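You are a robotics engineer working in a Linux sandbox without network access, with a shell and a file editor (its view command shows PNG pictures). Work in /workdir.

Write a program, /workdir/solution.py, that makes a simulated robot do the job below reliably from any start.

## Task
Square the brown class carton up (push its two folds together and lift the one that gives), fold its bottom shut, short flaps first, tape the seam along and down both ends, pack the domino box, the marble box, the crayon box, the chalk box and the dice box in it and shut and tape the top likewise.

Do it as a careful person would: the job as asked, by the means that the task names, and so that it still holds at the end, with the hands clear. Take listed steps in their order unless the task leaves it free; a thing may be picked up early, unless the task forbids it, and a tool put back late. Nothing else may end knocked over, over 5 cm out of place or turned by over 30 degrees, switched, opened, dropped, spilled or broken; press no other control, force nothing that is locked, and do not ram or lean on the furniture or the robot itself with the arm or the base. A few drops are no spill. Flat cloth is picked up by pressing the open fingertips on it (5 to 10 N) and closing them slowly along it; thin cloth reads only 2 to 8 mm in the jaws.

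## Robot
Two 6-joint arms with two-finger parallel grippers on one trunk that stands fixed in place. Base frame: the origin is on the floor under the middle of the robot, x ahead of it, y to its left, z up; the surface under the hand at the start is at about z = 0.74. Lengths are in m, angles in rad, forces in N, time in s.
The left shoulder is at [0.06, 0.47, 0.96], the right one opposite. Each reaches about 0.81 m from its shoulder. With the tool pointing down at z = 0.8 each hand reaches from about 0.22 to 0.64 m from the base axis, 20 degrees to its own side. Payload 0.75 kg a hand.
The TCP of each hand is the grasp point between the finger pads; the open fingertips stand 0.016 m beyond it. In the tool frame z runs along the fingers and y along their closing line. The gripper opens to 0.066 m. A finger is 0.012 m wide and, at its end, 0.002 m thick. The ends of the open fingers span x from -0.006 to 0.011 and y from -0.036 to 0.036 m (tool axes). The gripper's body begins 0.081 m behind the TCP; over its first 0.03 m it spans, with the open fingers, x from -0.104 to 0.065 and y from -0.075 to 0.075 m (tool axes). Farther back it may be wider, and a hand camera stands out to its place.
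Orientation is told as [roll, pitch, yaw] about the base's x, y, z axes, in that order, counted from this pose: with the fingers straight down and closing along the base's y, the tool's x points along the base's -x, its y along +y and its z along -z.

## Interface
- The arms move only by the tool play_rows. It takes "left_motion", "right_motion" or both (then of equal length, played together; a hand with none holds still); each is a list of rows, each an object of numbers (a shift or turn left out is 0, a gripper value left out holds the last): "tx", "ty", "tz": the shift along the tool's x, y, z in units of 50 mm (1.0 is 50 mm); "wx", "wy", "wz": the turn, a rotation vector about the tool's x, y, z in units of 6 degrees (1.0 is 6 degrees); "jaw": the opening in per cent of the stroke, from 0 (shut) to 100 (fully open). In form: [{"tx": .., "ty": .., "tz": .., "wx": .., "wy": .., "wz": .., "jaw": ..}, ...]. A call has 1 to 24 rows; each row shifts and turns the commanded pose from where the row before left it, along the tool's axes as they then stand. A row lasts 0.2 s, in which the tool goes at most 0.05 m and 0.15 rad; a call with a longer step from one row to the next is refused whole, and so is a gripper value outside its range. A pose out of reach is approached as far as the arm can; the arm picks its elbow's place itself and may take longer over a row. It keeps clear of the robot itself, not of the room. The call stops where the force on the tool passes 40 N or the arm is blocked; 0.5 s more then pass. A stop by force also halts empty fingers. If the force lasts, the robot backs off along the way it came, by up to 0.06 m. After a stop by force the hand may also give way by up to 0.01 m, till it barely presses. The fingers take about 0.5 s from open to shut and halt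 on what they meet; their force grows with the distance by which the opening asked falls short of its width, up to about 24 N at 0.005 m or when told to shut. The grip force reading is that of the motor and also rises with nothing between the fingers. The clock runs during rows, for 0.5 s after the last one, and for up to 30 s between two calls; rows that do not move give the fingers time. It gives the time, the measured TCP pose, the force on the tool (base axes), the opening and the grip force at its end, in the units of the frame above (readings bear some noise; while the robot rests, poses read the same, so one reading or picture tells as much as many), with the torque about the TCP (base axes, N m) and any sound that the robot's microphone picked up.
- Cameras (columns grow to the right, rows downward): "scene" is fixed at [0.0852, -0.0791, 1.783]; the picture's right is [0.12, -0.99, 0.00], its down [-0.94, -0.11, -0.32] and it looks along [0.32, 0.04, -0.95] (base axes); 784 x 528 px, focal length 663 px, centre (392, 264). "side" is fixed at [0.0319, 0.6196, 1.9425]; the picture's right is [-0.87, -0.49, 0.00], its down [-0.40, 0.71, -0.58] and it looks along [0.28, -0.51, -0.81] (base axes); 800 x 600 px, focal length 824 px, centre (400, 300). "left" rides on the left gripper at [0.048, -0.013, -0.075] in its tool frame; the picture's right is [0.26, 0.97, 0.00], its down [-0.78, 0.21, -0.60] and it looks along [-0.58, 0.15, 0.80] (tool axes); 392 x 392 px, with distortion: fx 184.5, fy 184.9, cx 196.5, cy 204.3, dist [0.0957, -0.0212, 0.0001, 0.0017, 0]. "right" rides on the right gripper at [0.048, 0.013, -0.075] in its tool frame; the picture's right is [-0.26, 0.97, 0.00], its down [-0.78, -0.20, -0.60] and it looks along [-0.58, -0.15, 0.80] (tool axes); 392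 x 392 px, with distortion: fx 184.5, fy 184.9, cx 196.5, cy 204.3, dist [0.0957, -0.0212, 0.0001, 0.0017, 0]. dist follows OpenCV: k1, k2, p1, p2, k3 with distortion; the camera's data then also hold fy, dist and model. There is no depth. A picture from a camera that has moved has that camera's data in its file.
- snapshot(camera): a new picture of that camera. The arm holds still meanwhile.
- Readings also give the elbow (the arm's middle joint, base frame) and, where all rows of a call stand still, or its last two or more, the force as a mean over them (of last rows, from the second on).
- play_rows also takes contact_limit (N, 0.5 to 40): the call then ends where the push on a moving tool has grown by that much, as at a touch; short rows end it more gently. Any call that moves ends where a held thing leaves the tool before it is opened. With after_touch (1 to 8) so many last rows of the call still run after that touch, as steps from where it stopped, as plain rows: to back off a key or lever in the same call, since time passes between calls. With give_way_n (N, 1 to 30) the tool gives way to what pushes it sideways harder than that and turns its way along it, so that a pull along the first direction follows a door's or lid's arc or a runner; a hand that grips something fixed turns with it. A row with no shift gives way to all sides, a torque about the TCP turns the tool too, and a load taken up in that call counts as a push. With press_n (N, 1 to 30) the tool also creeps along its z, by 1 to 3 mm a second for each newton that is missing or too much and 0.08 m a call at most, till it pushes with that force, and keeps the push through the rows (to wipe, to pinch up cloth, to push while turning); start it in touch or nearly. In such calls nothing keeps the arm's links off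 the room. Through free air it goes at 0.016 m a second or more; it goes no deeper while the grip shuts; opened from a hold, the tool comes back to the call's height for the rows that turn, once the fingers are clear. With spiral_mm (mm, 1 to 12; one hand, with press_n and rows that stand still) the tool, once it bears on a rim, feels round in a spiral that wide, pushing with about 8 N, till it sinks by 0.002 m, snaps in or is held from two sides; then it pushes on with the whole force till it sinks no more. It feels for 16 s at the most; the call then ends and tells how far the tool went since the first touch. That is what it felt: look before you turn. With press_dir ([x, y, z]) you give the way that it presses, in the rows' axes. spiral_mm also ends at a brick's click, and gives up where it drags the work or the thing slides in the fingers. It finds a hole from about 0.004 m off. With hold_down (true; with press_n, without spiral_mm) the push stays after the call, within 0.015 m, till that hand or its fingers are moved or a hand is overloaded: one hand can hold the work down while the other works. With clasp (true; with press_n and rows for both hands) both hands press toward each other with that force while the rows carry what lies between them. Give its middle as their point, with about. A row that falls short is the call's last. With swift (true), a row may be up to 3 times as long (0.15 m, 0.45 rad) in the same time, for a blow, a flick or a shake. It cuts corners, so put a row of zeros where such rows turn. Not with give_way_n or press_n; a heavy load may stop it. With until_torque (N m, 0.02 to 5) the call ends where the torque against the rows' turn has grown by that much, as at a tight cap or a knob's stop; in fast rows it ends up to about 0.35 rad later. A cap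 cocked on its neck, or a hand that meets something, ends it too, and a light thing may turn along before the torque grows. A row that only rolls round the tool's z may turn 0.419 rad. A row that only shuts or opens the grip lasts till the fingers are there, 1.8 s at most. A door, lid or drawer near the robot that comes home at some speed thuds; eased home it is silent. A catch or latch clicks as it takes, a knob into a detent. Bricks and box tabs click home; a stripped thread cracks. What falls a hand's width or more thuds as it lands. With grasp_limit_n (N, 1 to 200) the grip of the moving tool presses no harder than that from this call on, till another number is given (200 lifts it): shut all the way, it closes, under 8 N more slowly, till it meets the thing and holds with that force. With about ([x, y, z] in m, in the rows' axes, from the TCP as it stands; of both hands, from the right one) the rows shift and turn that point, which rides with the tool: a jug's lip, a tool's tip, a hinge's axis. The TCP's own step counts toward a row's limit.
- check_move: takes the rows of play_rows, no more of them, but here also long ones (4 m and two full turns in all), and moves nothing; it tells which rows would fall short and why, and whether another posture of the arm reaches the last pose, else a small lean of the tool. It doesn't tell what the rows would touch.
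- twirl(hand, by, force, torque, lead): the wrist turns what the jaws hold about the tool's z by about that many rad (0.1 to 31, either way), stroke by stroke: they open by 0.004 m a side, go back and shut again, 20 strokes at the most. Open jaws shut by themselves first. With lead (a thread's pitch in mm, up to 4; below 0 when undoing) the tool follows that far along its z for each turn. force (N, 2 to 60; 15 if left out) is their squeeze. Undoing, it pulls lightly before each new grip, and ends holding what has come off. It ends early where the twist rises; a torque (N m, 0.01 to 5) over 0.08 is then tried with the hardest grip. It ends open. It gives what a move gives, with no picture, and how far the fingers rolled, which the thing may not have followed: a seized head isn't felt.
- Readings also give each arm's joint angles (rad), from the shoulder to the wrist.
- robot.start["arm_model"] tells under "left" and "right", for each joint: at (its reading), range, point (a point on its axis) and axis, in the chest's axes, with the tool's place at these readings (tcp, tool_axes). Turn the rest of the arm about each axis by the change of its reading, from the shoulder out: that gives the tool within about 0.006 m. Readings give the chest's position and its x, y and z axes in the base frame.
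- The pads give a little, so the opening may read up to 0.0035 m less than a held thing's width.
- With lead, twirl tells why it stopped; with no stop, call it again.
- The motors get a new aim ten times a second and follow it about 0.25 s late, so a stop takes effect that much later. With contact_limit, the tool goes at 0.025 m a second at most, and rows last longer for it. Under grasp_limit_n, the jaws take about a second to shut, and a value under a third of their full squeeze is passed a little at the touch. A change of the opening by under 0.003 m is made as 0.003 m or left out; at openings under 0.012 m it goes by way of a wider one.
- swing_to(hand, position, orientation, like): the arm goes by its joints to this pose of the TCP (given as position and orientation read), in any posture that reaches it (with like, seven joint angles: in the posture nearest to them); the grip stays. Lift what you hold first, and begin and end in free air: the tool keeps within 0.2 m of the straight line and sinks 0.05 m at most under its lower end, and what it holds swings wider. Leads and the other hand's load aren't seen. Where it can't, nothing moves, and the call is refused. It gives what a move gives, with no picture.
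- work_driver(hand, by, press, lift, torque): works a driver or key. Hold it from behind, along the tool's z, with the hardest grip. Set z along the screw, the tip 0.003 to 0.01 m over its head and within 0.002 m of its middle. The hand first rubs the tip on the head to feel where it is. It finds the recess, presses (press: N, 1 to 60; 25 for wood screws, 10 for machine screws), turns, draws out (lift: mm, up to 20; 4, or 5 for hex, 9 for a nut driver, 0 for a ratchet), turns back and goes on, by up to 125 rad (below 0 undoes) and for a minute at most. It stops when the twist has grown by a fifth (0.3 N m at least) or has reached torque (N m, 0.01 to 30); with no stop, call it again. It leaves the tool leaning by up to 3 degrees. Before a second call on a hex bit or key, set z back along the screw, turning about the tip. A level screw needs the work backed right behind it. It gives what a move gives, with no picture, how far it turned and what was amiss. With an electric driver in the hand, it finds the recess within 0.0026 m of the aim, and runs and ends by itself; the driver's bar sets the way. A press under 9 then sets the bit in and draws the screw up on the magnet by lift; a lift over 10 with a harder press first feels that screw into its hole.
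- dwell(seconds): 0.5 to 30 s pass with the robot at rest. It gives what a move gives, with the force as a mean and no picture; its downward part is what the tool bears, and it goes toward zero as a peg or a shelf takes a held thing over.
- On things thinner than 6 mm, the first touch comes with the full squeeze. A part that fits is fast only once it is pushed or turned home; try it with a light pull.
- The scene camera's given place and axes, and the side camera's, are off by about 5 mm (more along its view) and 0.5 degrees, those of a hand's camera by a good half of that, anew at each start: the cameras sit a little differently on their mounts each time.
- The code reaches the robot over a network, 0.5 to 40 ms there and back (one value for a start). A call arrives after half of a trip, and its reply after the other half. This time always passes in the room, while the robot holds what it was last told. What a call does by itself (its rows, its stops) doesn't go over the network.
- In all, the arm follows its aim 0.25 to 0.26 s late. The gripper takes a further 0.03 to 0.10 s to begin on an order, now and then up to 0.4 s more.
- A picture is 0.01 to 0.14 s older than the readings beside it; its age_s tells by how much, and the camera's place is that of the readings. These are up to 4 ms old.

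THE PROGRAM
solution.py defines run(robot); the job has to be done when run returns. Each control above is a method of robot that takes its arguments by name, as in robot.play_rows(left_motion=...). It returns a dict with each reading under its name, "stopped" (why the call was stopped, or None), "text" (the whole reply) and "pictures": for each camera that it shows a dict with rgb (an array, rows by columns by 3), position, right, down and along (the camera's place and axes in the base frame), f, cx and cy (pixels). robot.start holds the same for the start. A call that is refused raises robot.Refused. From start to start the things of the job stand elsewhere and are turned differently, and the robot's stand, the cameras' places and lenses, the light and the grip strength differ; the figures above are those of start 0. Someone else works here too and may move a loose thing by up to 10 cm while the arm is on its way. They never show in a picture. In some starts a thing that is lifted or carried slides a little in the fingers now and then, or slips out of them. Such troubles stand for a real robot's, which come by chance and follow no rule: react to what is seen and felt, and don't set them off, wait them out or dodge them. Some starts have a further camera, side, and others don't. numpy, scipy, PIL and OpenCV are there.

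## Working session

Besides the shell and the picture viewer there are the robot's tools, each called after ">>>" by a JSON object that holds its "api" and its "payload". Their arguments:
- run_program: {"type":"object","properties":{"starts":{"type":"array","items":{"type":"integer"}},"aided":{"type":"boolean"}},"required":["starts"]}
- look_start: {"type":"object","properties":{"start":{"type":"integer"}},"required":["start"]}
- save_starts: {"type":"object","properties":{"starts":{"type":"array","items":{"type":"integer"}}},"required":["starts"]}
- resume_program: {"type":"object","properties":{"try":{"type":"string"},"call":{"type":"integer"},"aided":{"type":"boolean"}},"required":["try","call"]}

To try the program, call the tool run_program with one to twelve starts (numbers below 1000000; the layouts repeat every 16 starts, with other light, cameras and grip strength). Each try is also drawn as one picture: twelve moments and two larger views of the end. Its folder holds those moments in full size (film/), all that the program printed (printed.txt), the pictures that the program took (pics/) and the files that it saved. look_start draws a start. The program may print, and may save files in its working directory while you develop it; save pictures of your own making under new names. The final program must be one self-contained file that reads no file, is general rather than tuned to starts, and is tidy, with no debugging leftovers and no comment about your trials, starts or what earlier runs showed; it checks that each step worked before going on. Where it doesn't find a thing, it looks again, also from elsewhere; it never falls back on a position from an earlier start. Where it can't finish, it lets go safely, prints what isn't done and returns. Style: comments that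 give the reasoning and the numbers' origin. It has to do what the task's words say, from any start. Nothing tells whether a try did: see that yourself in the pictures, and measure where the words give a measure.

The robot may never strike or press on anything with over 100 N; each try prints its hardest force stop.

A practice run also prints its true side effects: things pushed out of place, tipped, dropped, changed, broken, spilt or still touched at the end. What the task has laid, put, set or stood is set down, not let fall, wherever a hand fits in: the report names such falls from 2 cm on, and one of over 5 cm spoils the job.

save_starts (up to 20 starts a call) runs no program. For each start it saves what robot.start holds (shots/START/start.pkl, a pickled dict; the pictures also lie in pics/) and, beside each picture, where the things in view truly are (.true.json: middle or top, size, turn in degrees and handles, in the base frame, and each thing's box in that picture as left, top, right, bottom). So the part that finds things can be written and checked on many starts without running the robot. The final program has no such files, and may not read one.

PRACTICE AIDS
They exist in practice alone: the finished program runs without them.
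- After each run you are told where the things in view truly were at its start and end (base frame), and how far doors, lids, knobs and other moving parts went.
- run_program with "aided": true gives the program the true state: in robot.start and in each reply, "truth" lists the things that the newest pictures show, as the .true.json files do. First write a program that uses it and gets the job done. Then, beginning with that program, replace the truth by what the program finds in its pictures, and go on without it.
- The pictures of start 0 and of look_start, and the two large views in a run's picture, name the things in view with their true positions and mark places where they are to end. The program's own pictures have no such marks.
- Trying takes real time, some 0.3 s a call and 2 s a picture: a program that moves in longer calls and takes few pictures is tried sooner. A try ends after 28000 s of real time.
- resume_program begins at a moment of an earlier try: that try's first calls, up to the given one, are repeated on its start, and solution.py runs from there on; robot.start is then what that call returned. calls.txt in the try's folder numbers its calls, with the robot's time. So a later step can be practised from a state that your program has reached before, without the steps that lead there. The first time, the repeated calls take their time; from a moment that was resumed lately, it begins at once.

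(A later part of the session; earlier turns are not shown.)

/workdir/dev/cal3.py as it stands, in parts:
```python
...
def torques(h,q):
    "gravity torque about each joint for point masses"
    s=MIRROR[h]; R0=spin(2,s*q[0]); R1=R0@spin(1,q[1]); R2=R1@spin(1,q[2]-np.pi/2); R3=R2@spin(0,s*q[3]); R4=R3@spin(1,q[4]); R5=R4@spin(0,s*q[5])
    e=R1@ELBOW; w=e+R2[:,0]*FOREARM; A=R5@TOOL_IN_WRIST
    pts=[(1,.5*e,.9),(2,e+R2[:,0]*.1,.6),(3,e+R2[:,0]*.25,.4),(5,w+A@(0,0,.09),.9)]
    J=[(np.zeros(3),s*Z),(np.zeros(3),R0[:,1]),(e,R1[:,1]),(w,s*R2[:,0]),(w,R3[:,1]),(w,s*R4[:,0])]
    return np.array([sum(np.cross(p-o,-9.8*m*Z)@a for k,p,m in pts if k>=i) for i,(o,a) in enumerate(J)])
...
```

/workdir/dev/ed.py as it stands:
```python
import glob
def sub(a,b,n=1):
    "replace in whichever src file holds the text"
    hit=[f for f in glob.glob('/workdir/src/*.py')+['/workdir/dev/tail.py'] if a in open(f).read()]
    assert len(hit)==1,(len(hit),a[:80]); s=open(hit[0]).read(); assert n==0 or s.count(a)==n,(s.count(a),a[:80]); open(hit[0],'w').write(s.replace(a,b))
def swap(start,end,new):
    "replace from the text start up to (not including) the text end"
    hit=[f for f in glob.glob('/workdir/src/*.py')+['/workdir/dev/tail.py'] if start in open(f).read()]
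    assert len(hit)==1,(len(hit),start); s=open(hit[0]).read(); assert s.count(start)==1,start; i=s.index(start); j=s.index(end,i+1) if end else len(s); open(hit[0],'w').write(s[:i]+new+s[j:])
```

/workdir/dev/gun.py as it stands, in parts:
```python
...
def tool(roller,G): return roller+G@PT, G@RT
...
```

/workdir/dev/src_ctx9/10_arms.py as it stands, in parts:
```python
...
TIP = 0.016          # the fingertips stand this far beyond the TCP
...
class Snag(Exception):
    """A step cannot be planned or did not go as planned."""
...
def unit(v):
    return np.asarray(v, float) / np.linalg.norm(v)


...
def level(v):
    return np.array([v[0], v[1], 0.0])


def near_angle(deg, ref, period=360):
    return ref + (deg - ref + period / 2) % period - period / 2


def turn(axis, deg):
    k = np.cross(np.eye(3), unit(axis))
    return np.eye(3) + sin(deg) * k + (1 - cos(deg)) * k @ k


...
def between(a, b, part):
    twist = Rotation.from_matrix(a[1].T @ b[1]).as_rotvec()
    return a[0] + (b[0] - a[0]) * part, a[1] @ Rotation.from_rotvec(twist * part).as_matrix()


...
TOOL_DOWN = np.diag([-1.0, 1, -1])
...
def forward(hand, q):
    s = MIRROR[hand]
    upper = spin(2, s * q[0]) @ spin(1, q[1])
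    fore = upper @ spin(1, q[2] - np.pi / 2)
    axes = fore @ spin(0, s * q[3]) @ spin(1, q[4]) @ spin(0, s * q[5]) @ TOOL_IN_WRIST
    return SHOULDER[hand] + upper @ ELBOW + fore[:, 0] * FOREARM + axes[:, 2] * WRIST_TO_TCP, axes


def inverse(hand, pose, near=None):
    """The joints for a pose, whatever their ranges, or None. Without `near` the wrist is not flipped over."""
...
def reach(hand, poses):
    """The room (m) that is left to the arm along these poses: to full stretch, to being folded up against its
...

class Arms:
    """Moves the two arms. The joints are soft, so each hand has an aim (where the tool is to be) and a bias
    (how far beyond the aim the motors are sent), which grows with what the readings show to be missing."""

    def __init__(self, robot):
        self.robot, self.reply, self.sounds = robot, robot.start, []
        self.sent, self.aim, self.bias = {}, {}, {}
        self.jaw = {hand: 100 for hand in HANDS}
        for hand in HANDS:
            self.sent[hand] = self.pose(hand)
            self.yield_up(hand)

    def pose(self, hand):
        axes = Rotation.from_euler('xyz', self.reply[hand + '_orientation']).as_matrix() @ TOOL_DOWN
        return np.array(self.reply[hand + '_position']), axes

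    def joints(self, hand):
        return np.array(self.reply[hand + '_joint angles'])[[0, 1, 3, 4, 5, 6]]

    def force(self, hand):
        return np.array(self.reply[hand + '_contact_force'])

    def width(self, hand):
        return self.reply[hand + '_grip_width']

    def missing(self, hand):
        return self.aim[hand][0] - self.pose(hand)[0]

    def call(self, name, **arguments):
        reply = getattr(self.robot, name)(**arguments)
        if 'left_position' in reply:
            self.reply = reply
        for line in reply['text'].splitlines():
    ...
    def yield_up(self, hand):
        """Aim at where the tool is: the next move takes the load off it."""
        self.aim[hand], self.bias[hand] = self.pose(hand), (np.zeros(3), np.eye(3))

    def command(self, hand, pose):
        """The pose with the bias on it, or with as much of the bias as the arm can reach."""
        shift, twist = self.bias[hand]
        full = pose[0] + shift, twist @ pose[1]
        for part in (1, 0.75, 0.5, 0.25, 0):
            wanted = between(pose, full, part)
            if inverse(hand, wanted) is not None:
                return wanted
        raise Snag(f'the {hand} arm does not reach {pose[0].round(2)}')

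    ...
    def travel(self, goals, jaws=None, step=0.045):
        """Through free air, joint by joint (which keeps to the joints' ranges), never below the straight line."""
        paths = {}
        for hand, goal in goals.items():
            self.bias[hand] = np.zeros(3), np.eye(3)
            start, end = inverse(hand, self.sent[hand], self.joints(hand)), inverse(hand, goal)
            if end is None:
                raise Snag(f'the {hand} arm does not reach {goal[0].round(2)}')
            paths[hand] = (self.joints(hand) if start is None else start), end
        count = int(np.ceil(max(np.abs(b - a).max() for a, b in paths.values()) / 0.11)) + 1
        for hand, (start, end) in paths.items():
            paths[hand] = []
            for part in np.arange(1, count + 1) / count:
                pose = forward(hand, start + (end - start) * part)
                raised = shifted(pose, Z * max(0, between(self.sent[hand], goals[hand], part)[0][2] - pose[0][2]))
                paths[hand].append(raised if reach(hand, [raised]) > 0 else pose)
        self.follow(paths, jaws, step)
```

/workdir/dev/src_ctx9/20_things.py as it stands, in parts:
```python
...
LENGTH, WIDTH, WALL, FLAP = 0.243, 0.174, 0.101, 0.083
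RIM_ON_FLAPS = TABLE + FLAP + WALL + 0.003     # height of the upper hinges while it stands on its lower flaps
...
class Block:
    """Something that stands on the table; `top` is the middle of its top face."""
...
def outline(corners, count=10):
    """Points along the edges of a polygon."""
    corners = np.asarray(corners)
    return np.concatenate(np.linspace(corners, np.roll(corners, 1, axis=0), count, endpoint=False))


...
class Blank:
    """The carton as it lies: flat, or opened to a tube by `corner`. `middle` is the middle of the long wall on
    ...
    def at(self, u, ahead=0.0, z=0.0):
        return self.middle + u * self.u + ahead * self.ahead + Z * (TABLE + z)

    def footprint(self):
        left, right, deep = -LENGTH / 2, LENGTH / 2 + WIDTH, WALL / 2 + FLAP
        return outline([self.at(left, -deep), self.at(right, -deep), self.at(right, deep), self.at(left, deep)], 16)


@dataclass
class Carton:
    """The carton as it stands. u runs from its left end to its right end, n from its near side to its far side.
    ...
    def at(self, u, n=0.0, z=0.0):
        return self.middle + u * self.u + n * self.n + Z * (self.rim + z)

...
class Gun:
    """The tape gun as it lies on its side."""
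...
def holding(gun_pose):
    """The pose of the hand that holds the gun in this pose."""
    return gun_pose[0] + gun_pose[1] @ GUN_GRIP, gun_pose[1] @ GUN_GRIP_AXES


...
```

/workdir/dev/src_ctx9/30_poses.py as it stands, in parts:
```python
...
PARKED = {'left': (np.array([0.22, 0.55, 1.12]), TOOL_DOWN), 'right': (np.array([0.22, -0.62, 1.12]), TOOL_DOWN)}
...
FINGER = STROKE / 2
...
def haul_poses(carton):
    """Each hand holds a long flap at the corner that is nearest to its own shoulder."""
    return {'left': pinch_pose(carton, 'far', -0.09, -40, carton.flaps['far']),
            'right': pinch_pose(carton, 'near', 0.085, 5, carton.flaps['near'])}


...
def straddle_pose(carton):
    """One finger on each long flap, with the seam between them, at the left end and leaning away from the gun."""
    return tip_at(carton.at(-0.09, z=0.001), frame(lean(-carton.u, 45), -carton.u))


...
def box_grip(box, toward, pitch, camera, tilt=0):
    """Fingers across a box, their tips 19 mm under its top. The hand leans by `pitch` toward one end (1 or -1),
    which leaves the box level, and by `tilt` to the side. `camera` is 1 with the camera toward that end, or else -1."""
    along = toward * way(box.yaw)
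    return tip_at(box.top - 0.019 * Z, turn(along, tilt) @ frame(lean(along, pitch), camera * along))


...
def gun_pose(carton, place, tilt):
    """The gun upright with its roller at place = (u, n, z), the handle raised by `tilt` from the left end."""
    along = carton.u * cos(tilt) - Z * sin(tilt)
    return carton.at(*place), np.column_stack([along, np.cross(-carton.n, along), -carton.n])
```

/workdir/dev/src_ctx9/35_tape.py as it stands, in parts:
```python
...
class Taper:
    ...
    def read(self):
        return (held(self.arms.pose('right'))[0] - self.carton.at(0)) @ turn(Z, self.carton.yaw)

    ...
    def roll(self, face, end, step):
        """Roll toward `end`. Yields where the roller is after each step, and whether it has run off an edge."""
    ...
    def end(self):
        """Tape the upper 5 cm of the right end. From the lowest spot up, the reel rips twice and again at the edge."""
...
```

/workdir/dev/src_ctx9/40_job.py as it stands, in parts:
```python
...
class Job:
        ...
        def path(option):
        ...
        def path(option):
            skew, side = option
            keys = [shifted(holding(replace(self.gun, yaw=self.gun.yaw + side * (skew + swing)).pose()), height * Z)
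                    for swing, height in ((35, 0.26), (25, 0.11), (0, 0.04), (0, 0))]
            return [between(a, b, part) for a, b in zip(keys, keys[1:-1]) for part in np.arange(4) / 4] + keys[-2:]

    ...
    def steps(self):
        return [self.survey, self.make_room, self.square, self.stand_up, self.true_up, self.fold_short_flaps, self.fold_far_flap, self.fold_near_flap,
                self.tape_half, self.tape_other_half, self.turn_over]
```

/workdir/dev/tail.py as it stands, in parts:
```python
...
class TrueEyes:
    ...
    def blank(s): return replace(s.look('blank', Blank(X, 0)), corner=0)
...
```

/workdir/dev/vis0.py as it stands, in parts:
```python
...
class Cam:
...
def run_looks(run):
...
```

```bash
cd /workdir && python3 - <<'EOF'
import sys; sys.path.insert(0,'dev')
from ed import *
swap('class Arms:', '    def force(self, hand):', '''class Arms:
    """Moves the two arms. The joints are soft, so each hand has an aim (where the tool is to be) and a bias
    (how far beyond the aim the motors are sent), which grows with what the readings show to be missing.
    All poses are true ones, in which the joints' offsets are allowed for, except for what is read and sent."""

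    def __init__(self, robot):
        self.robot, self.reply, self.sounds = robot, robot.start, []
        self.sent, self.aim, self.bias = {}, {}, {}
        self.jaw = {hand: 100 for hand in HANDS}
        self.offsets = {hand: np.zeros(6) for hand in HANDS}
        for hand in HANDS:
            self.sent[hand] = self.read_pose(hand)
            self.yield_up(hand)

    def read_pose(self, hand):
        axes = Rotation.from_euler('xyz', self.reply[hand + '_orientation']).as_matrix() @ TOOL_DOWN
        return np.array(self.reply[hand + '_position']), axes

    def joints(self, hand):
        return np.array(self.reply[hand + '_joint angles'])[[0, 1, 3, 4, 5, 6]] + self.offsets[hand]

    def pose(self, hand):
        return forward(hand, self.joints(hand))

''')
swap('    def command(self, hand, pose):', '        raise Snag(f\'the {hand} arm does not reach {pose[0]', '''    def command(self, hand, pose):
        """What to send for the pose with the bias on it, or with as much of the bias as the arm can reach."""
        shift, twist = self.bias[hand]
        full = pose[0] + shift, twist @ pose[1]
        for part in (1, 0.75, 0.5, 0.25, 0):
            joints = inverse(hand, between(pose, full, part))
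            if joints is not None:
                return forward(hand, joints - self.offsets[hand])
''')
sub('''                self.sent[hand] = self.pose(hand)
                self.yield_up(hand)
            raise''','''                self.sent[hand] = self.read_pose(hand)
                self.yield_up(hand)
            raise''')
sub('''(self.joints(hand) if start is None else start), end''','''(self.joints(hand) if start is None else start + self.offsets[hand]), end''')
sub('''between(self.sent[hand], goals[hand], part)[0][2]''','''between(forward(hand, start), goals[hand], part)[0][2]''')
EOF
cat > src/32_eyes.py <<'EOF'


# ---------------------------------------------------------------- seeing
# Hue, its tolerance, and the least and most saturation; wide enough for the cameras' colour casts.
COLOURS = {'table': (140, 55, 0.1, 0.35), 'card': (35, 18, 0.25, 0.66), 'domino': (136, 22, 0.35, 1), 'marble': (48, 8, 0.66, 1),
           'crayon': (0, 14, 0.5, 1), 'chalk': (218, 14, 0.38, 1), 'dice': (266, 18, 0.33, 1)}
CUBE = np.array(list(itertools.product((-0.5, 0.5), repeat=3)))


def moved(pose, change):
    """A pose after a shift and a turn (a rotation vector), both in its own axes."""
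    return pose[0] + pose[1] @ change[:3], pose[1] @ Rotation.from_rotvec(change[3:]).as_matrix()


def compose(pose, local):
    return pose[0] + pose[1] @ local[0], pose[1] @ local[1]


def cuboid(middle, yaw, size):
    return middle + (CUBE * size) @ turn(Z, yaw).T


def climb(score, start, steps, halvings=5):
    """Step each value either way for as long as that pays, then halve the steps."""
    best, most = np.array(start, float), score(start)
    for scale in 0.5 ** np.arange(halvings):
        before = -np.inf
        while most > before:
            before, origin = most, best
            for move in [*np.diag(steps) * scale, *np.diag(steps) * -scale, None]:
                tried = best + (best - origin if move is None else move)      # at last, on along a ridge
                if (found := score(tried)) > most:
                    best, most = tried, found
    return best, most


class View:
    """A picture without its lens's distortion, and the pose of its camera (right, down, along).
    A shape is a list of convex solids, each given by its corners."""

    def __init__(self, picture, pose):
        self.pose = pose
        self.lens = np.array([[picture['f'], 0, picture['cx'] - 0.5], [0, picture.get('fy', picture['f']), picture['cy'] - 0.5], [0, 0, 1]])
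        rgb = cv2.undistort(np.float32(picture['rgb']) / 255, self.lens, np.float64(picture.get('dist', [0] * 5)))
        self.rgb = cv2.GaussianBlur(rgb, (0, 0), 0.7)
        self.hue, self.saturation, self.value = cv2.split(cv2.cvtColor(self.rgb, cv2.COLOR_RGB2HSV))

    def colour(self, *names):
        found = np.zeros(self.hue.shape, bool)
        for hue, within, least, most in map(COLOURS.get, names):
            found |= (np.abs(near_angle(self.hue - hue, 0)) < within) & (self.saturation > least) & (self.saturation <= most)
        return np.float32(found & (self.value > 0.13))

    def white(self):
        return np.float32((self.saturation < 0.2) & (self.value > 0.5)) * (1 - self.colour('table'))

    def pixels(self, points, pose=None):
        position, axes = pose or self.pose
        seen = (points - position) @ axes @ self.lens.T
        return seen[..., :2] / np.maximum(seen[..., 2:], 0.01)

    def point(self, pixel, z):
        ray = self.pose[1] @ np.linalg.solve(self.lens, (*pixel, 1))
        return self.pose[0] + ray * (z - self.pose[0][2]) / ray[2]

    def mask(self, shape):
        mask = np.zeros(self.hue.shape, np.uint8)
        for solid in shape:
            cv2.fillConvexPoly(mask, cv2.convexHull(np.int32(16 * self.pixels(solid))), 1, shift=4)
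        return mask

    def cover(self, evidence, shape):
        """The sum of the evidence within the shape's outline."""
        mask = self.mask(shape)
        return cv2.mean(evidence, mask)[0] * cv2.countNonZero(mask)

    def blobs(self, colour, z):
        """Where the larger patches of a colour are, if they are at this height."""
        _, _, stats, middles = cv2.connectedComponentsWithStats(np.uint8(cv2.dilate(self.colour(colour), np.ones((3, 3)))))
        return [self.point(middle, z) for middle, area in zip(middles[1:], stats[1:, cv2.CC_STAT_AREA]) if area > 60]

    def rim(self, shape):
        """Pixels at which card borders on the table, of those patches of card that lie mostly in the shape."""
        count, labels = cv2.connectedComponents(cv2.morphologyEx(np.uint8(self.colour('card')), cv2.MORPH_OPEN, np.ones((3, 3))))
        inside = np.bincount(labels.ravel(), self.mask(shape).ravel()) / np.bincount(labels.ravel())
        card = np.uint8((inside > 0.4)[labels] & (labels > 0))
        table = cv2.dilate(cv2.erode(self.colour('table'), np.ones((3, 3))), np.ones((9, 9)))
        return np.argwhere((card - cv2.erode(card, np.ones((3, 3)))) * table)[:, ::-1]

    def beyond(self, pixels, solid, pose):
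        """How far these pixels lie outside the outline of a solid."""
        corners = self.pixels(solid, pose)
        corners = corners[cv2.convexHull(np.float32(corners), returnPoints=False)[:, 0]]
        sides = np.roll(corners, -1, axis=0) - corners
        return ((pixels[:, None] - corners) * sides[:, ::-1] * (1, -1) / np.linalg.norm(sides, axis=1)[:, None]).sum(axis=2).max(axis=1)


def match(sights, shape, starts, steps, tries=3):
    """The values for which shape(values) covers most evidence in some (view, evidence), and the mean evidence in it."""
    def score(values):
        solids = shape(values)
        return sum(view.cover(evidence, solids) for view, evidence in sights)

    ends = [climb(score, start, steps, 2) for start in sorted(starts, key=score, reverse=True)[:tries]]
    if not ends:
        return None, 0.0
    best, most = climb(score, max(ends, key=lambda end: end[1])[0], np.divide(steps, 2), 4)
    return best, most / max(1, sum(cv2.countNonZero(view.mask(shape(best))) for view, _ in sights))


FINGER_CORNERS = np.array([(0.006, -FINGER, TIP), (0.006, FINGER, TIP)])      # the ones that a hand's camera sees best


def finger_corners(views, mount):
    """The pixels of the open fingertips' corners. In the mean of several views the card is behind them, and redder."""
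    red, found = np.mean([view.rgb[..., 0] for view in views], axis=0), []
    for corner in FINGER_CORNERS:
        pixel, along_end, along_finger = views[0].pixels(corner - [(0, 0, 0), (0.01, 0, 0), (-0.002, -0.1 * corner[1], 0.01)], mount)
        left, top = np.int32(pixel) - 24
        window = np.uint8(255 * red[top:top + 48, left:left + 48])
        dark = np.argwhere(cv2.threshold(window, 0, 1, cv2.THRESH_BINARY_INV | cv2.THRESH_OTSU)[1])[:, ::-1] + (left, top)
        out = unit(unit(pixel - along_end) + unit(pixel - along_finger))
        found.append(dark[np.argsort(dark @ out)[-3:]].mean(axis=0) + 1.5 * out)      # blur rounds the corner off
    return np.array(found)


def calibrate(blank, scene, shots, mounts):
    """Fit the outline of the flat carton in the scene and in each hand's (view, joints). Returns the carton, the scene
    camera's pose, and for each hand the offsets of its joints and the pose of its camera in the tool."""
    tips = {hand: finger_corners([view for view, _ in shots[hand]], mounts[hand]) for hand in HANDS}
    # What each value is likely to be off by: the carton, the cameras as the task tells it, and 3 degrees a joint.
    camera = np.array([0.005, 0.005, 0.01] + [np.radians(0.5)] * 3)
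    spread = np.concatenate([(0.05, 0.05, 10), camera] + [np.full(6, np.radians(3)), 0.6 * camera] * 2)

    def unpack(values):
        shift, lens, *arms = np.split(values * spread, np.arange(3, 33, 6))
        flat = Blank(blank.middle + level(shift), blank.yaw + shift[2])
        return flat, moved(scene.pose, lens), dict(zip(HANDS, arms[::2])), {hand: moved(mounts[hand], arm) for hand, arm in zip(HANDS, arms[1::2])}

    def cameras(values):
        flat, fixed, offsets, riding = unpack(values)
        return flat.shape(), riding, [(scene, fixed)] + [(view, compose(forward(hand, joints + offsets[hand]), riding[hand]))
                                                          for hand in HANDS for view, joints in shots[hand]]

    def misses(values):
        (solid,), riding, posed = cameras(values)
        # Play in the joints moves a whole outline by 2 pixels or so, so its 40 pixels count as some ten.
        return np.concatenate([values] + [(scene_or_hand.beyond(rim, solid, pose) + 0.5) / 3 for (scene_or_hand, pose), rim in zip(posed, rims)] + [
            (shots[hand][0][0].pixels(FINGER_CORNERS, riding[hand]) - tips[hand]).ravel() for hand in HANDS])

    values = np.zeros(len(spread))
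    for loss in 'soft_l1', 'cauchy':
        shape, _, posed = cameras(values)
        for view, pose in posed:
            view.pose = pose if view is not scene else view.pose
        rims = [rim[::max(1, len(rim) // 40)] for rim in (view.rim(shape) for view, _ in posed)]
        fit = least_squares(misses, values, loss=loss, ftol=1e-4, max_nfev=40)
        values = fit.x
    return *unpack(values), 3 * np.median(np.abs(fit.fun[len(values):]))
EOF
python3 - <<'EOF'
import sys; sys.path.insert(0,'/workdir/dev')
from ed import *
sub('''self.at(right, deep), self.at(left, deep)], 16)
''','''self.at(right, deep), self.at(left, deep)], 16)

    def shape(self):
        return [cuboid(self.at(WIDTH / 2, z=0.0055), self.yaw, (LENGTH + WIDTH, WALL + 2 * FLAP, 0.007))]
''')
EOF
cd dev && cat > cal5.py <<'EOF'
from vis0 import *
import time, cal3
def pic(p): return dict(p,rgb=cv2.imread(p['file'])[...,::-1].copy())
def given(p):
    C=Cam(p); return C.p,C.R
def load(s):
    L=run_looks(f'/workdir/runs/093_start{s}'); T={}
    for d in L: T.update(d['truth'])
    c=T['brown class carton']; b=Blank(level(c['centre']),c['yaw']); sc=[d['pictures']['scene'] for d in L if d['tag']=='blank'][0]
    shots={h:[] for h in HANDS}; mounts={}
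    for d in L:
        if d['tag']=='cal':
            (h,p),=d['pictures'].items(); tcp,ax=d['poses'][h]; P,R=given(p); mounts[h]=((P-tcp)@ax,ax.T@R); shots[h].append((pic(p),inverse(h,(tcp,ax))))
    return b,pic(sc),shots,mounts,T
W={'left':[haul_poses(Carton(np.array([.375,-.165,0]),-42,RIM_ON_FLAPS))['left'],straddle_pose(Carton(np.array([.375,-.165,0]),-42,RIM_ON_FLAPS)),box_grip(Block(np.array([.5,.2,.78]),170,.1,.05),1,15,-1)],
   'right':[haul_poses(Carton(np.array([.375,-.165,0]),-42,RIM_ON_FLAPS))['right'],holding(gun_pose(Carton(np.array([.375,-.165,0]),-42,RIM_ON_FLAPS),(0.05,0,.013),66)),holding(Gun(np.array([.43,-.52,.769]),-3).pose())]}
if __name__=='__main__':
  for s in (8,14,5):
    b,sc,shots,mounts,T=load(s); ref=None
    for use in (range(16),range(0,16,2),range(1,16,2),range(0,16,3),range(1,16,3)):
        scene=View(sc,given(sc)); t0=time.time()
        ev=scene.colour('card')-scene.colour('table')
        v,share=match([(scene,ev)],lambda v:Blank(level(v),v[2]).shape(),itertools.product(np.arange(.3,.56,.05),np.arange(-.35,0,.05),range(-120,-59,15)),(.02,.02,6)); seen=Blank(level(v),v[2])
        sh={h:[(View(shots[h][i][0],given(shots[h][i][0])),shots[h][i][1]) for i in use] for h in HANDS}
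        flat,fixed,off,rid,err=calibrate(seen,scene,sh,mounts)
        P=np.array([forward(h,inverse(h,w)+off[h])[0]+(forward(h,inverse(h,w)+off[h])[1]@(0.145,0,0.135) if (h,i)==('right',1) else 0)-w[0]-(w[1]@(0.145,0,0.135) if (h,i)==('right',1) else 0) for h in HANDS for i,w in enumerate(W[h])])*1000
        if ref is None: ref=P; print(s,'seen',((seen.middle-b.middle)*1000).round(1),round(seen.yaw-b.yaw,1),'share %.2f'%share,'tips',[finger_corners([v for v,_ in sh[h]],mounts[h]).round(1).tolist() for h in HANDS]); print('  corr',P.round().tolist())
        print('  n',len(use),'flat',((flat.middle-b.middle)*1000).round(1)[:2],round(flat.yaw-b.yaw,1),'err %.2f'%err,'dev',np.linalg.norm(P-ref,axis=1).round(1),*[np.degrees(off[h]).round(1) for h in HANDS],*[((rid[h][0]-mounts[h][0])*1000).round(1) for h in HANDS],'%.1fs'%(time.time()-t0))
EOF
python3 cal5.py
```

```text
8 seen [4.5 5.  0. ] 0.2 share 0.97 tips [[[130.7, 150.2], [253.6, 180.5]], [[134.4, 179.6], [258.0, 149.2]]]
  corr [[8.0, 14.0, -5.0], [13.0, 14.0, -5.0], [-2.0, 14.0, -2.0], [7.0, -2.0, -1.0], [18.0, 5.0, 19.0], [4.0, 31.0, -4.0]]
  n 16 flat [0.7 2.8] 1.9 err 1.51 dev [0. 0. 0. 0. 0. 0.] [-1.5 -0.1  0.2  1.8  2.1  0.4] [ 2.7  0.8 -0.9 -6.7 -0.3  1.3] [-3.   2.6  1.6] [-3.5  1.7 -0. ] 2.0s
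  n 8 flat [2.7 2.7] 1.9 err 1.41 dev [1.4 1.4 1.3 1.7 2.9 2.1] [-1.7 -0.1  0.2  1.7  2.   0.3] [ 2.6  0.9 -1.2 -6.7 -0.3  1. ] [-3.6  2.9  2. ] [-3.9  1.   1.8] 1.3s
  n 8 flat [-0.8  2.2] 1.3 err 1.47 dev [1.4 1.4 1.2 2.  5.4 1.7] [-1.4 -0.1  0.2  1.8  2.1  0.1] [ 2.7  0.9 -0.7 -6.6 -0.2  2.6] [-2.9  2.3  1.4] [-2.2  1.5 -2.5] 1.0s
  n 6 flat [1.9 5.7] 2.0 err 1.20 dev [3.3 3.5 3.1 3.5 3.9 3.8] [-1.8 -0.4  0.6  1.8  2.2  0.1] [ 2.8  0.1 -0.7 -6.6 -0.4  0.9] [-3.1  2.6  2.3] [-4.2  0.8  2.2] 0.8s
  n 5 flat [-6.7  8.1] 1.2 err 1.50 dev [ 8.6  8.3  9.3 11.4 19.4 12.4] [-1.3 -1.5  2.1  2.4  1.9 -0.3] [ 3.9  2.6 -1.7 -6.6  0.2  3.9] [-3.5  2.7  0.9] [ 0.3  3.5 -5.9] 0.7s
14 seen [-1.   3.5  0. ] 0.5 share 0.97 tips [[[140.0, 145.5], [258.6, 175.5]], [[142.4, 178.6], [265.0, 148.2]]]
  corr [[-2.0, -2.0, -1.0], [-4.0, -2.0, -1.0], [-1.0, -1.0, -2.0], [-3.0, -3.0, -0.0], [4.0, -7.0, 7.0], [8.0, 18.0, 3.0]]
  n 16 flat [-4.7  3.6] 1.2 err 1.34 dev [0. 0. 0. 0. 0. 0.] [ 0.4 -0.1  0.7 -1.1 -1.2  4.9] [ 1.6  0.4 -0.5 -3.3  1.7 -0.2] [-4.8 -3.5 -4.4] [-1.9 -1.8 -3.2] 1.7s
  n 8 flat [-1.1  2.3] 1.2 err 1.39 dev [2.5 2.4 2.5 5.5 8.6 5.6] [ 0.2  0.2  0.3 -1.1 -1.3  4.2] [ 1.3 -0.7  0.1 -3.5  1.3 -1. ] [-4.5 -0.9 -3.5] [-3.3 -2.8  0.2] 1.1s
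  n 8 flat [-6.4  5.7] 1.1 err 1.19 dev [1.8 1.6 1.9 2.4 4.7 1.5] [ 0.5 -0.2  1.  -1.1 -1.1  4.9] [ 1.8  0.5 -0.6 -3.   1.8  0.4] [-4.3 -4.3 -6. ] [-2.  -2.5 -2.8] 0.9s
  n 6 flat [0.6 2.3] 0.9 err 1.17 dev [ 4.2  4.5  3.7  8.6 14.3  8.9] [-0.   0.2  0.3 -0.9 -1.1  3.8] [ 0.7 -0.9  0.1 -3.5  1.3 -1.8] [-4.8 -0.4 -2.3] [-4.  -1.7  2. ] 0.7s
  n 5 flat [-18.4  11.2] 0.2 err 1.18 dev [10.4 10.1  9.7 14.8 20.3 13.6] [ 1.1 -0.3  1.6 -0.5 -0.9  4.8] [ 2.8 -1.6  1.7 -2.3  1.2  1.9] [ -0.2  -5.8 -11.2] [-3.5 -1.   0.3] 1.0s
5 seen [-14.3   3.    0. ] 0.5 share 0.97 tips [[[135.0, 150.5], [257.6, 180.5]], [[129.7, 178.2], [249.0, 147.2]]]
  corr [[-1.0, -1.0, 2.0], [-2.0, -1.0, 1.0], [-0.0, -2.0, 2.0], [7.0, -10.0, -3.0], [22.0, -15.0, 14.0], [8.0, 16.0, -3.0]]
  n 16 flat [ 1.2 -6.3] -0.3 err 1.38 dev [0. 0. 0. 0. 0. 0.] [-0.  -0.3  0.3  0.6 -0.6  1.3] [ 0.9  1.4 -1.3 -5.1  1.4 -2.1] [-4.3  0.8  4.1] [-3.   1.9 -2.4] 1.8s
  n 8 flat [-0.2 -5.2] -0.2 err 1.30 dev [0.8 0.8 0.9 2.3 2.7 1.8] [ 0.  -0.4  0.5  0.6 -0.6  1.7] [ 1.2  1.3 -1.1 -5.   1.4 -2.1] [-3.8  0.2  3. ] [-3.4  1.1 -3.6] 1.0s
  n 8 flat [-0.1 -6.6] -0.4 err 1.27 dev [ 1.3  1.3  1.2  9.7  9.1 10.8] [ 0.1 -0.3  0.2  0.7 -0.6  1.1] [ 0.5  3.3 -2.  -5.3  1.4 -2.4] [-4.5  1.1  4. ] [ 3.2  6.1 -3.8] 1.3s
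  n 6 flat [-3.2  2. ] -0.9 err 1.15 dev [ 9.9  9.8 11.1  9.5 17.2 10.7] [-0.  -1.8  2.9  1.1 -1.1 -0.4] [ 2.2  2.1 -1.4 -5.1  1.3  0.1] [-4.5 -1.8  1.5] [-2.  -1.4 -4.9] 0.9s
  n 5 flat [-8.1 -6.9] 0.3 err 1.17 dev [ 5.1  5.1  4.4 13.4 13.1 14.9] [ 0.4 -0.2  0.2  0.9 -0.6  2.6] [ 2.4 -0.3  0.7 -5.1  1.2 -1.6] [-3.1 -0.3  1.1] [-3.5  1.8 -0.4] 0.7s
```

```bash
cd /workdir && sed -i 's/FINGER_CORNERS = np.array(\[(0.006, -FINGER, TIP), (0.006, FINGER, TIP)\])/FINGER_CORNERS = np.array([(0.0095, -FINGER, TIP), (0.0095, FINGER, TIP)])/' src/32_eyes.py && cd dev && cat > cal6.py <<'EOF'
from cal5 import *
from scipy.sparse import lil_matrix
R={}
for s in (8,14,5):
    b,sc,shots,mounts,T=load(s)
    sh={h:[(View(p,given(p)),q) for p,q in shots[h]] for h in HANDS}; scene=View(sc,given(sc))
    flat,fixed,off,rid,err=calibrate(b,scene,sh,mounts)
    for h in HANDS:
        views=[v for v,_ in sh[h]]; Q=np.array([q for _,q in sh[h]]); rims=[v.rim(flat.shape())[::4] for v in views]; tips=finger_corners(views,mounts[h]); n=len(Q)
        def res(x):
            m=moved(mounts[h],x[6:12]); solid=Blank(b.middle,b.yaw+x[12]).shape()[0]; e=x[13:].reshape(n,6)
            return np.concatenate([x[:6]/.05,x[6:12]/[.003,.003,.006,.005,.005,.005],[x[12]/.3],(views[0].pixels(FINGER_CORNERS,m)-tips).ravel(),x[13:]/np.radians(.5)]+[(v.beyond(r,solid,compose(forward(h,q+x[:6]+d),m))+.5)/1.5 for v,r,q,d in zip(views,rims,Q,e)])
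        f=least_squares(res,np.r_[off[h],np.zeros(7+6*n)],x_scale=.01,loss='soft_l1',max_nfev=12); e=np.degrees(f.x[13:].reshape(n,6))
        tq=np.array([cal3.torques(h,q) for q in Q]); mv=np.sign(np.diff(np.vstack([inverse(h,PARKED[h]),Q]),axis=0))
        cor=lambda a:np.array([np.corrcoef(a[:,i],e[:,i])[0,1] if a[:,i].std()>1e-6 else 0 for i in range(6)]).round(1)
        print(s,h[0],'dq',np.degrees(f.x[:6]).round(1),'m',(f.x[6:9]*1000).round(1),np.degrees(f.x[9:12]).round(1),'yaw %.1f'%f.x[12],'mad %.2f'%(1.5*np.median(abs(f.fun[17+6*n:]))),'\n    std',e.std(0).round(2),'tq',cor(tq),'sgn',cor(np.sign(tq.round(3))),'mv',cor(mv),'q',cor(Q))
        R[s,h]=(Q,e,tq,mv)
pickle.dump(R,open('cal6.pkl','wb'))
EOF
time python3 cal6.py
```

```text
8 l dq [-2.3  4.3 -8.1  4.9  5.5 -1.5] m [ 0.6 -9.9 -0.4] [-4.4  0.9  0.4] yaw 2.1 mad 0.90 
    std [1.15 1.86 2.6  2.47 2.67 2.57] tq [ 0.   0.7 -0.8 -0.2  0.3  0. ] sgn [ 0.   0.   0.  -0.   0.4  0. ] mv [-0.3  0.3  0.2 -0.3 -0.3  0. ] q [ 0.2  0.7  0.7  0.1 -0.1  0.1]
8 r dq [-1.6  0.5 -0.1 -3.  -1.1 -2.5] m [-0.  -1.7 -0.4] [ 0.2 -1.6 -0.9] yaw -0.1 mad 0.73 
    std [2.14 2.68 1.92 2.13 1.59 2.4 ] tq [ 0.  -0.3 -0.1  0.2  0.1  0. ] sgn [ 0.   0.   0.  -0.   0.2  0. ] mv [ 0.1 -0.1  0.1 -0.1 -0.1  0.3] q [ 0.  -0.2 -0.1 -0.2 -0.3  0.2]
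14 l dq [-0.5  1.  -0.9  1.  -0.7  1. ] m [-4.1  0.9 -1.7] [-0.4  1.7  0.2] yaw -0.0 mad 0.81 
    std [0.34 0.63 0.74 0.73 0.69 0.56] tq [ 0.   0.4 -0.4 -0.1  0.4  0. ] sgn [0.  0.  0.  0.  0.6 0. ] mv [-0.3  0.1 -0.1 -0.2 -0.2 -0.2] q [-0.2  0.4  0.4  0.1  0.  -0.1]
14 r dq [-0.6 -1.4  0.8 -2.3  1.2 -0.9] m [ 0.2 -2.   5.9] [ 0.1 -1.3 -1.7] yaw -0.0 mad 1.11 
    std [0.27 0.52 0.48 0.53 0.47 0.56] tq [ 0.   0.   0.1  0.5 -0.   0. ] sgn [0.  0.  0.  0.4 0.3 0. ] mv [-0.1  0.3  0.5 -0.3 -0.1 -0.1] q [-0.   0.   0.3 -0.1 -0.2 -0.1]
5 l dq [-0.  -1.2  2.3  0.3 -1.4  1.5] m [0.1 0.9 1. ] [ 1.2 -0.1 -0. ] yaw -0.1 mad 0.83 
    std [0.4  0.37 0.48 0.33 0.45 0.44] tq [ 0.  -0.7  0.7  0.4  0.1  0. ] sgn [0.  0.  0.  0.4 0.1 0. ] mv [-0.4 -0.4 -0.6 -0.  -0.2 -0.1] q [-0.4 -0.6 -0.8 -0.3 -0.3  0.1]
5 r dq [ 1.1  3.3 -3.2 -4.8  2.2 -2.5] m [ 3.8  1.5 -1.3] [ 0.2  0.  -0.1] yaw -0.0 mad 0.95 
    std [0.56 0.94 0.3  0.47 0.53 0.46] tq [ 0.  -0.8 -0.  -0.3 -0.1  0. ] sgn [ 0.   0.   0.  -0.3 -0.1  0. ] mv [ 0.4 -0.4 -0.2 -0.2  0.1  0.2] q [ 0.5 -0.8 -0.2  0.1  0.4  0.2]
real	0m16.410s
user	0m26.698s
sys	0m0.488s
```

```bash
cd /workdir/dev && python3 - <<'EOF'
s=open('cal6.py').read()
s=s.replace("tips=finger_corners","rims=[r[abs(v.beyond(r,flat.shape()[0],compose(forward(h,q+off[h]),rid[h])))<6] for v,r,q in zip(views,rims,Q)]; tips=finger_corners")
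s=s.replace("+.5)/1.5 for","+.5)/2.5 for").replace("x_scale=.01,loss='soft_l1',max_nfev=12","x_scale=.01,method='lm'").replace("1.5*np.median","2.5*np.median")
open('cal6.py','w').write(s)
EOF
time python3 cal6.py
```

```text
8 l dq [-1.8  0.3 -0.3  3.1  2.3 -1.3] m [ 0.7 -1.5  2.3] [-0.1  0.8  0.5] yaw 0.9 mad 0.97 
    std [0.34 0.43 0.27 0.38 0.4  0.28] tq [ 0.   0.1 -0.3  0.3  0.5  0. ] sgn [0.  0.  0.  0.3 0.4 0. ] mv [-0.3 -0.1 -0.  -0.4 -0.1  0.4] q [-0.3  0.2  0.2 -0.2 -0.4  0.1]
8 r dq [ 0.3  1.1 -0.7 -4.7 -0.1  0.3] m [ 1.1 -0.1 -0.8] [ 0.4 -0.9 -0.6] yaw -0.0 mad 0.94 
    std [0.35 0.93 1.01 0.53 0.4  0.58] tq [ 0.  -0.3 -0.2  0.4 -0.   0. ] sgn [0.  0.  0.  0.2 0.1 0. ] mv [ 0.5 -0.   0.1 -0.3 -0.2  0.3] q [ 0.6 -0.2  0.1 -0.4 -0.1  0. ]
14 l dq [-0.4  0.7 -0.3  0.6 -1.   2.2] m [-2.9  1.  -0.7] [-0.2  0.9  0.6] yaw 0.1 mad 0.96 
    std [0.24 0.42 0.37 0.32 0.38 0.28] tq [ 0.   0.1 -0.3 -0.   0.4  0. ] sgn [0.  0.  0.  0.  0.6 0. ] mv [-0.3  0.1 -0.  -0.4 -0.2 -0.3] q [-0.3  0.2  0.3  0.1 -0.1 -0.1]
14 r dq [-0.7 -2.1  1.7 -2.1  0.5 -1.6] m [-1.7 -1.3  3.8] [ 0.2 -1.3 -0.8] yaw -0.2 mad 1.06 
    std [0.42 0.51 0.62 0.51 0.52 0.46] tq [ 0.   0.1  0.1  0.3 -0.1  0. ] sgn [0.  0.  0.  0.2 0.1 0. ] mv [-0.   0.1  0.5 -0.3 -0.1 -0. ] q [-0.3  0.1  0.  -0.  -0.3 -0.4]
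5 l dq [-0.1 -1.   1.9  0.4 -1.2  1.4] m [-0.1  0.7  0.9] [1. 0. 0.] yaw -0.2 mad 0.93 
    std [0.33 0.25 0.35 0.26 0.22 0.28] tq [ 0.  -0.7  0.8  0.2  0.1  0. ] sgn [0.  0.  0.  0.3 0.1 0. ] mv [-0.3 -0.4 -0.7 -0.2 -0.2 -0.1] q [-0.4 -0.6 -0.8 -0.3 -0.3  0.1]
5 r dq [ 0.6  3.4 -3.4 -4.4  2.6 -2.6] m [ 2.6  1.1 -1. ] [0.3 0.  0.1] yaw -0.8 mad 1.03 
    std [0.59 0.79 0.45 0.48 0.54 0.48] tq [ 0.  -0.8 -0.3 -0.2  0.1  0. ] sgn [ 0.   0.   0.  -0.2  0.   0. ] mv [ 0.3 -0.4  0.1 -0.3  0.2  0.3] q [ 0.5 -0.8  0.2  0.   0.3  0.3]
real	0m14.285s
user	0m17.307s
sys	0m0.451s
```

```bash
cd /workdir/dev && cat > cal7.py <<'EOF'
from cal5 import *
ims=[]
for s,hh in ((8,'left'),(14,'right')):
    b,sc,shots,mounts,T=load(s)
    sh={h:[(View(p,given(p)),q) for p,q in shots[h]] for h in HANDS}; scene=View(sc,given(sc))
    flat,fixed,off,rid,err=calibrate(b,scene,sh,mounts)
    for v,q in sh[hh][0:16:3]:
        pose=compose(forward(hh,q+off[hh]),rid[hh]); im=cv2.resize(np.uint8(v.rgb[...,::-1]*255),None,fx=1.5,fy=1.5)
        r=v.rim(flat.shape()); d=v.beyond(r,flat.shape()[0],pose)+.5
        hull=cv2.convexHull(np.int32((v.pixels(flat.shape()[0],pose)+.5)*1.5*16-8)); cv2.polylines(im,[hull],True,(255,255,255),1,cv2.LINE_AA,4)
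        for p,e in zip(r,d): cv2.circle(im,tuple(np.int32(p*1.5).tolist()),1,(255,0,0) if e<-1.5 else (0,0,255) if e>1.5 else (0,255,0),-1)
        ims.append(im[30:480,40:550])
cv2.imwrite('../v/m.png',np.vstack([np.hstack(ims[i:i+4]) for i in (0,4,8)]))
EOF
python3 cal7.py
```

```text
(no output)
```

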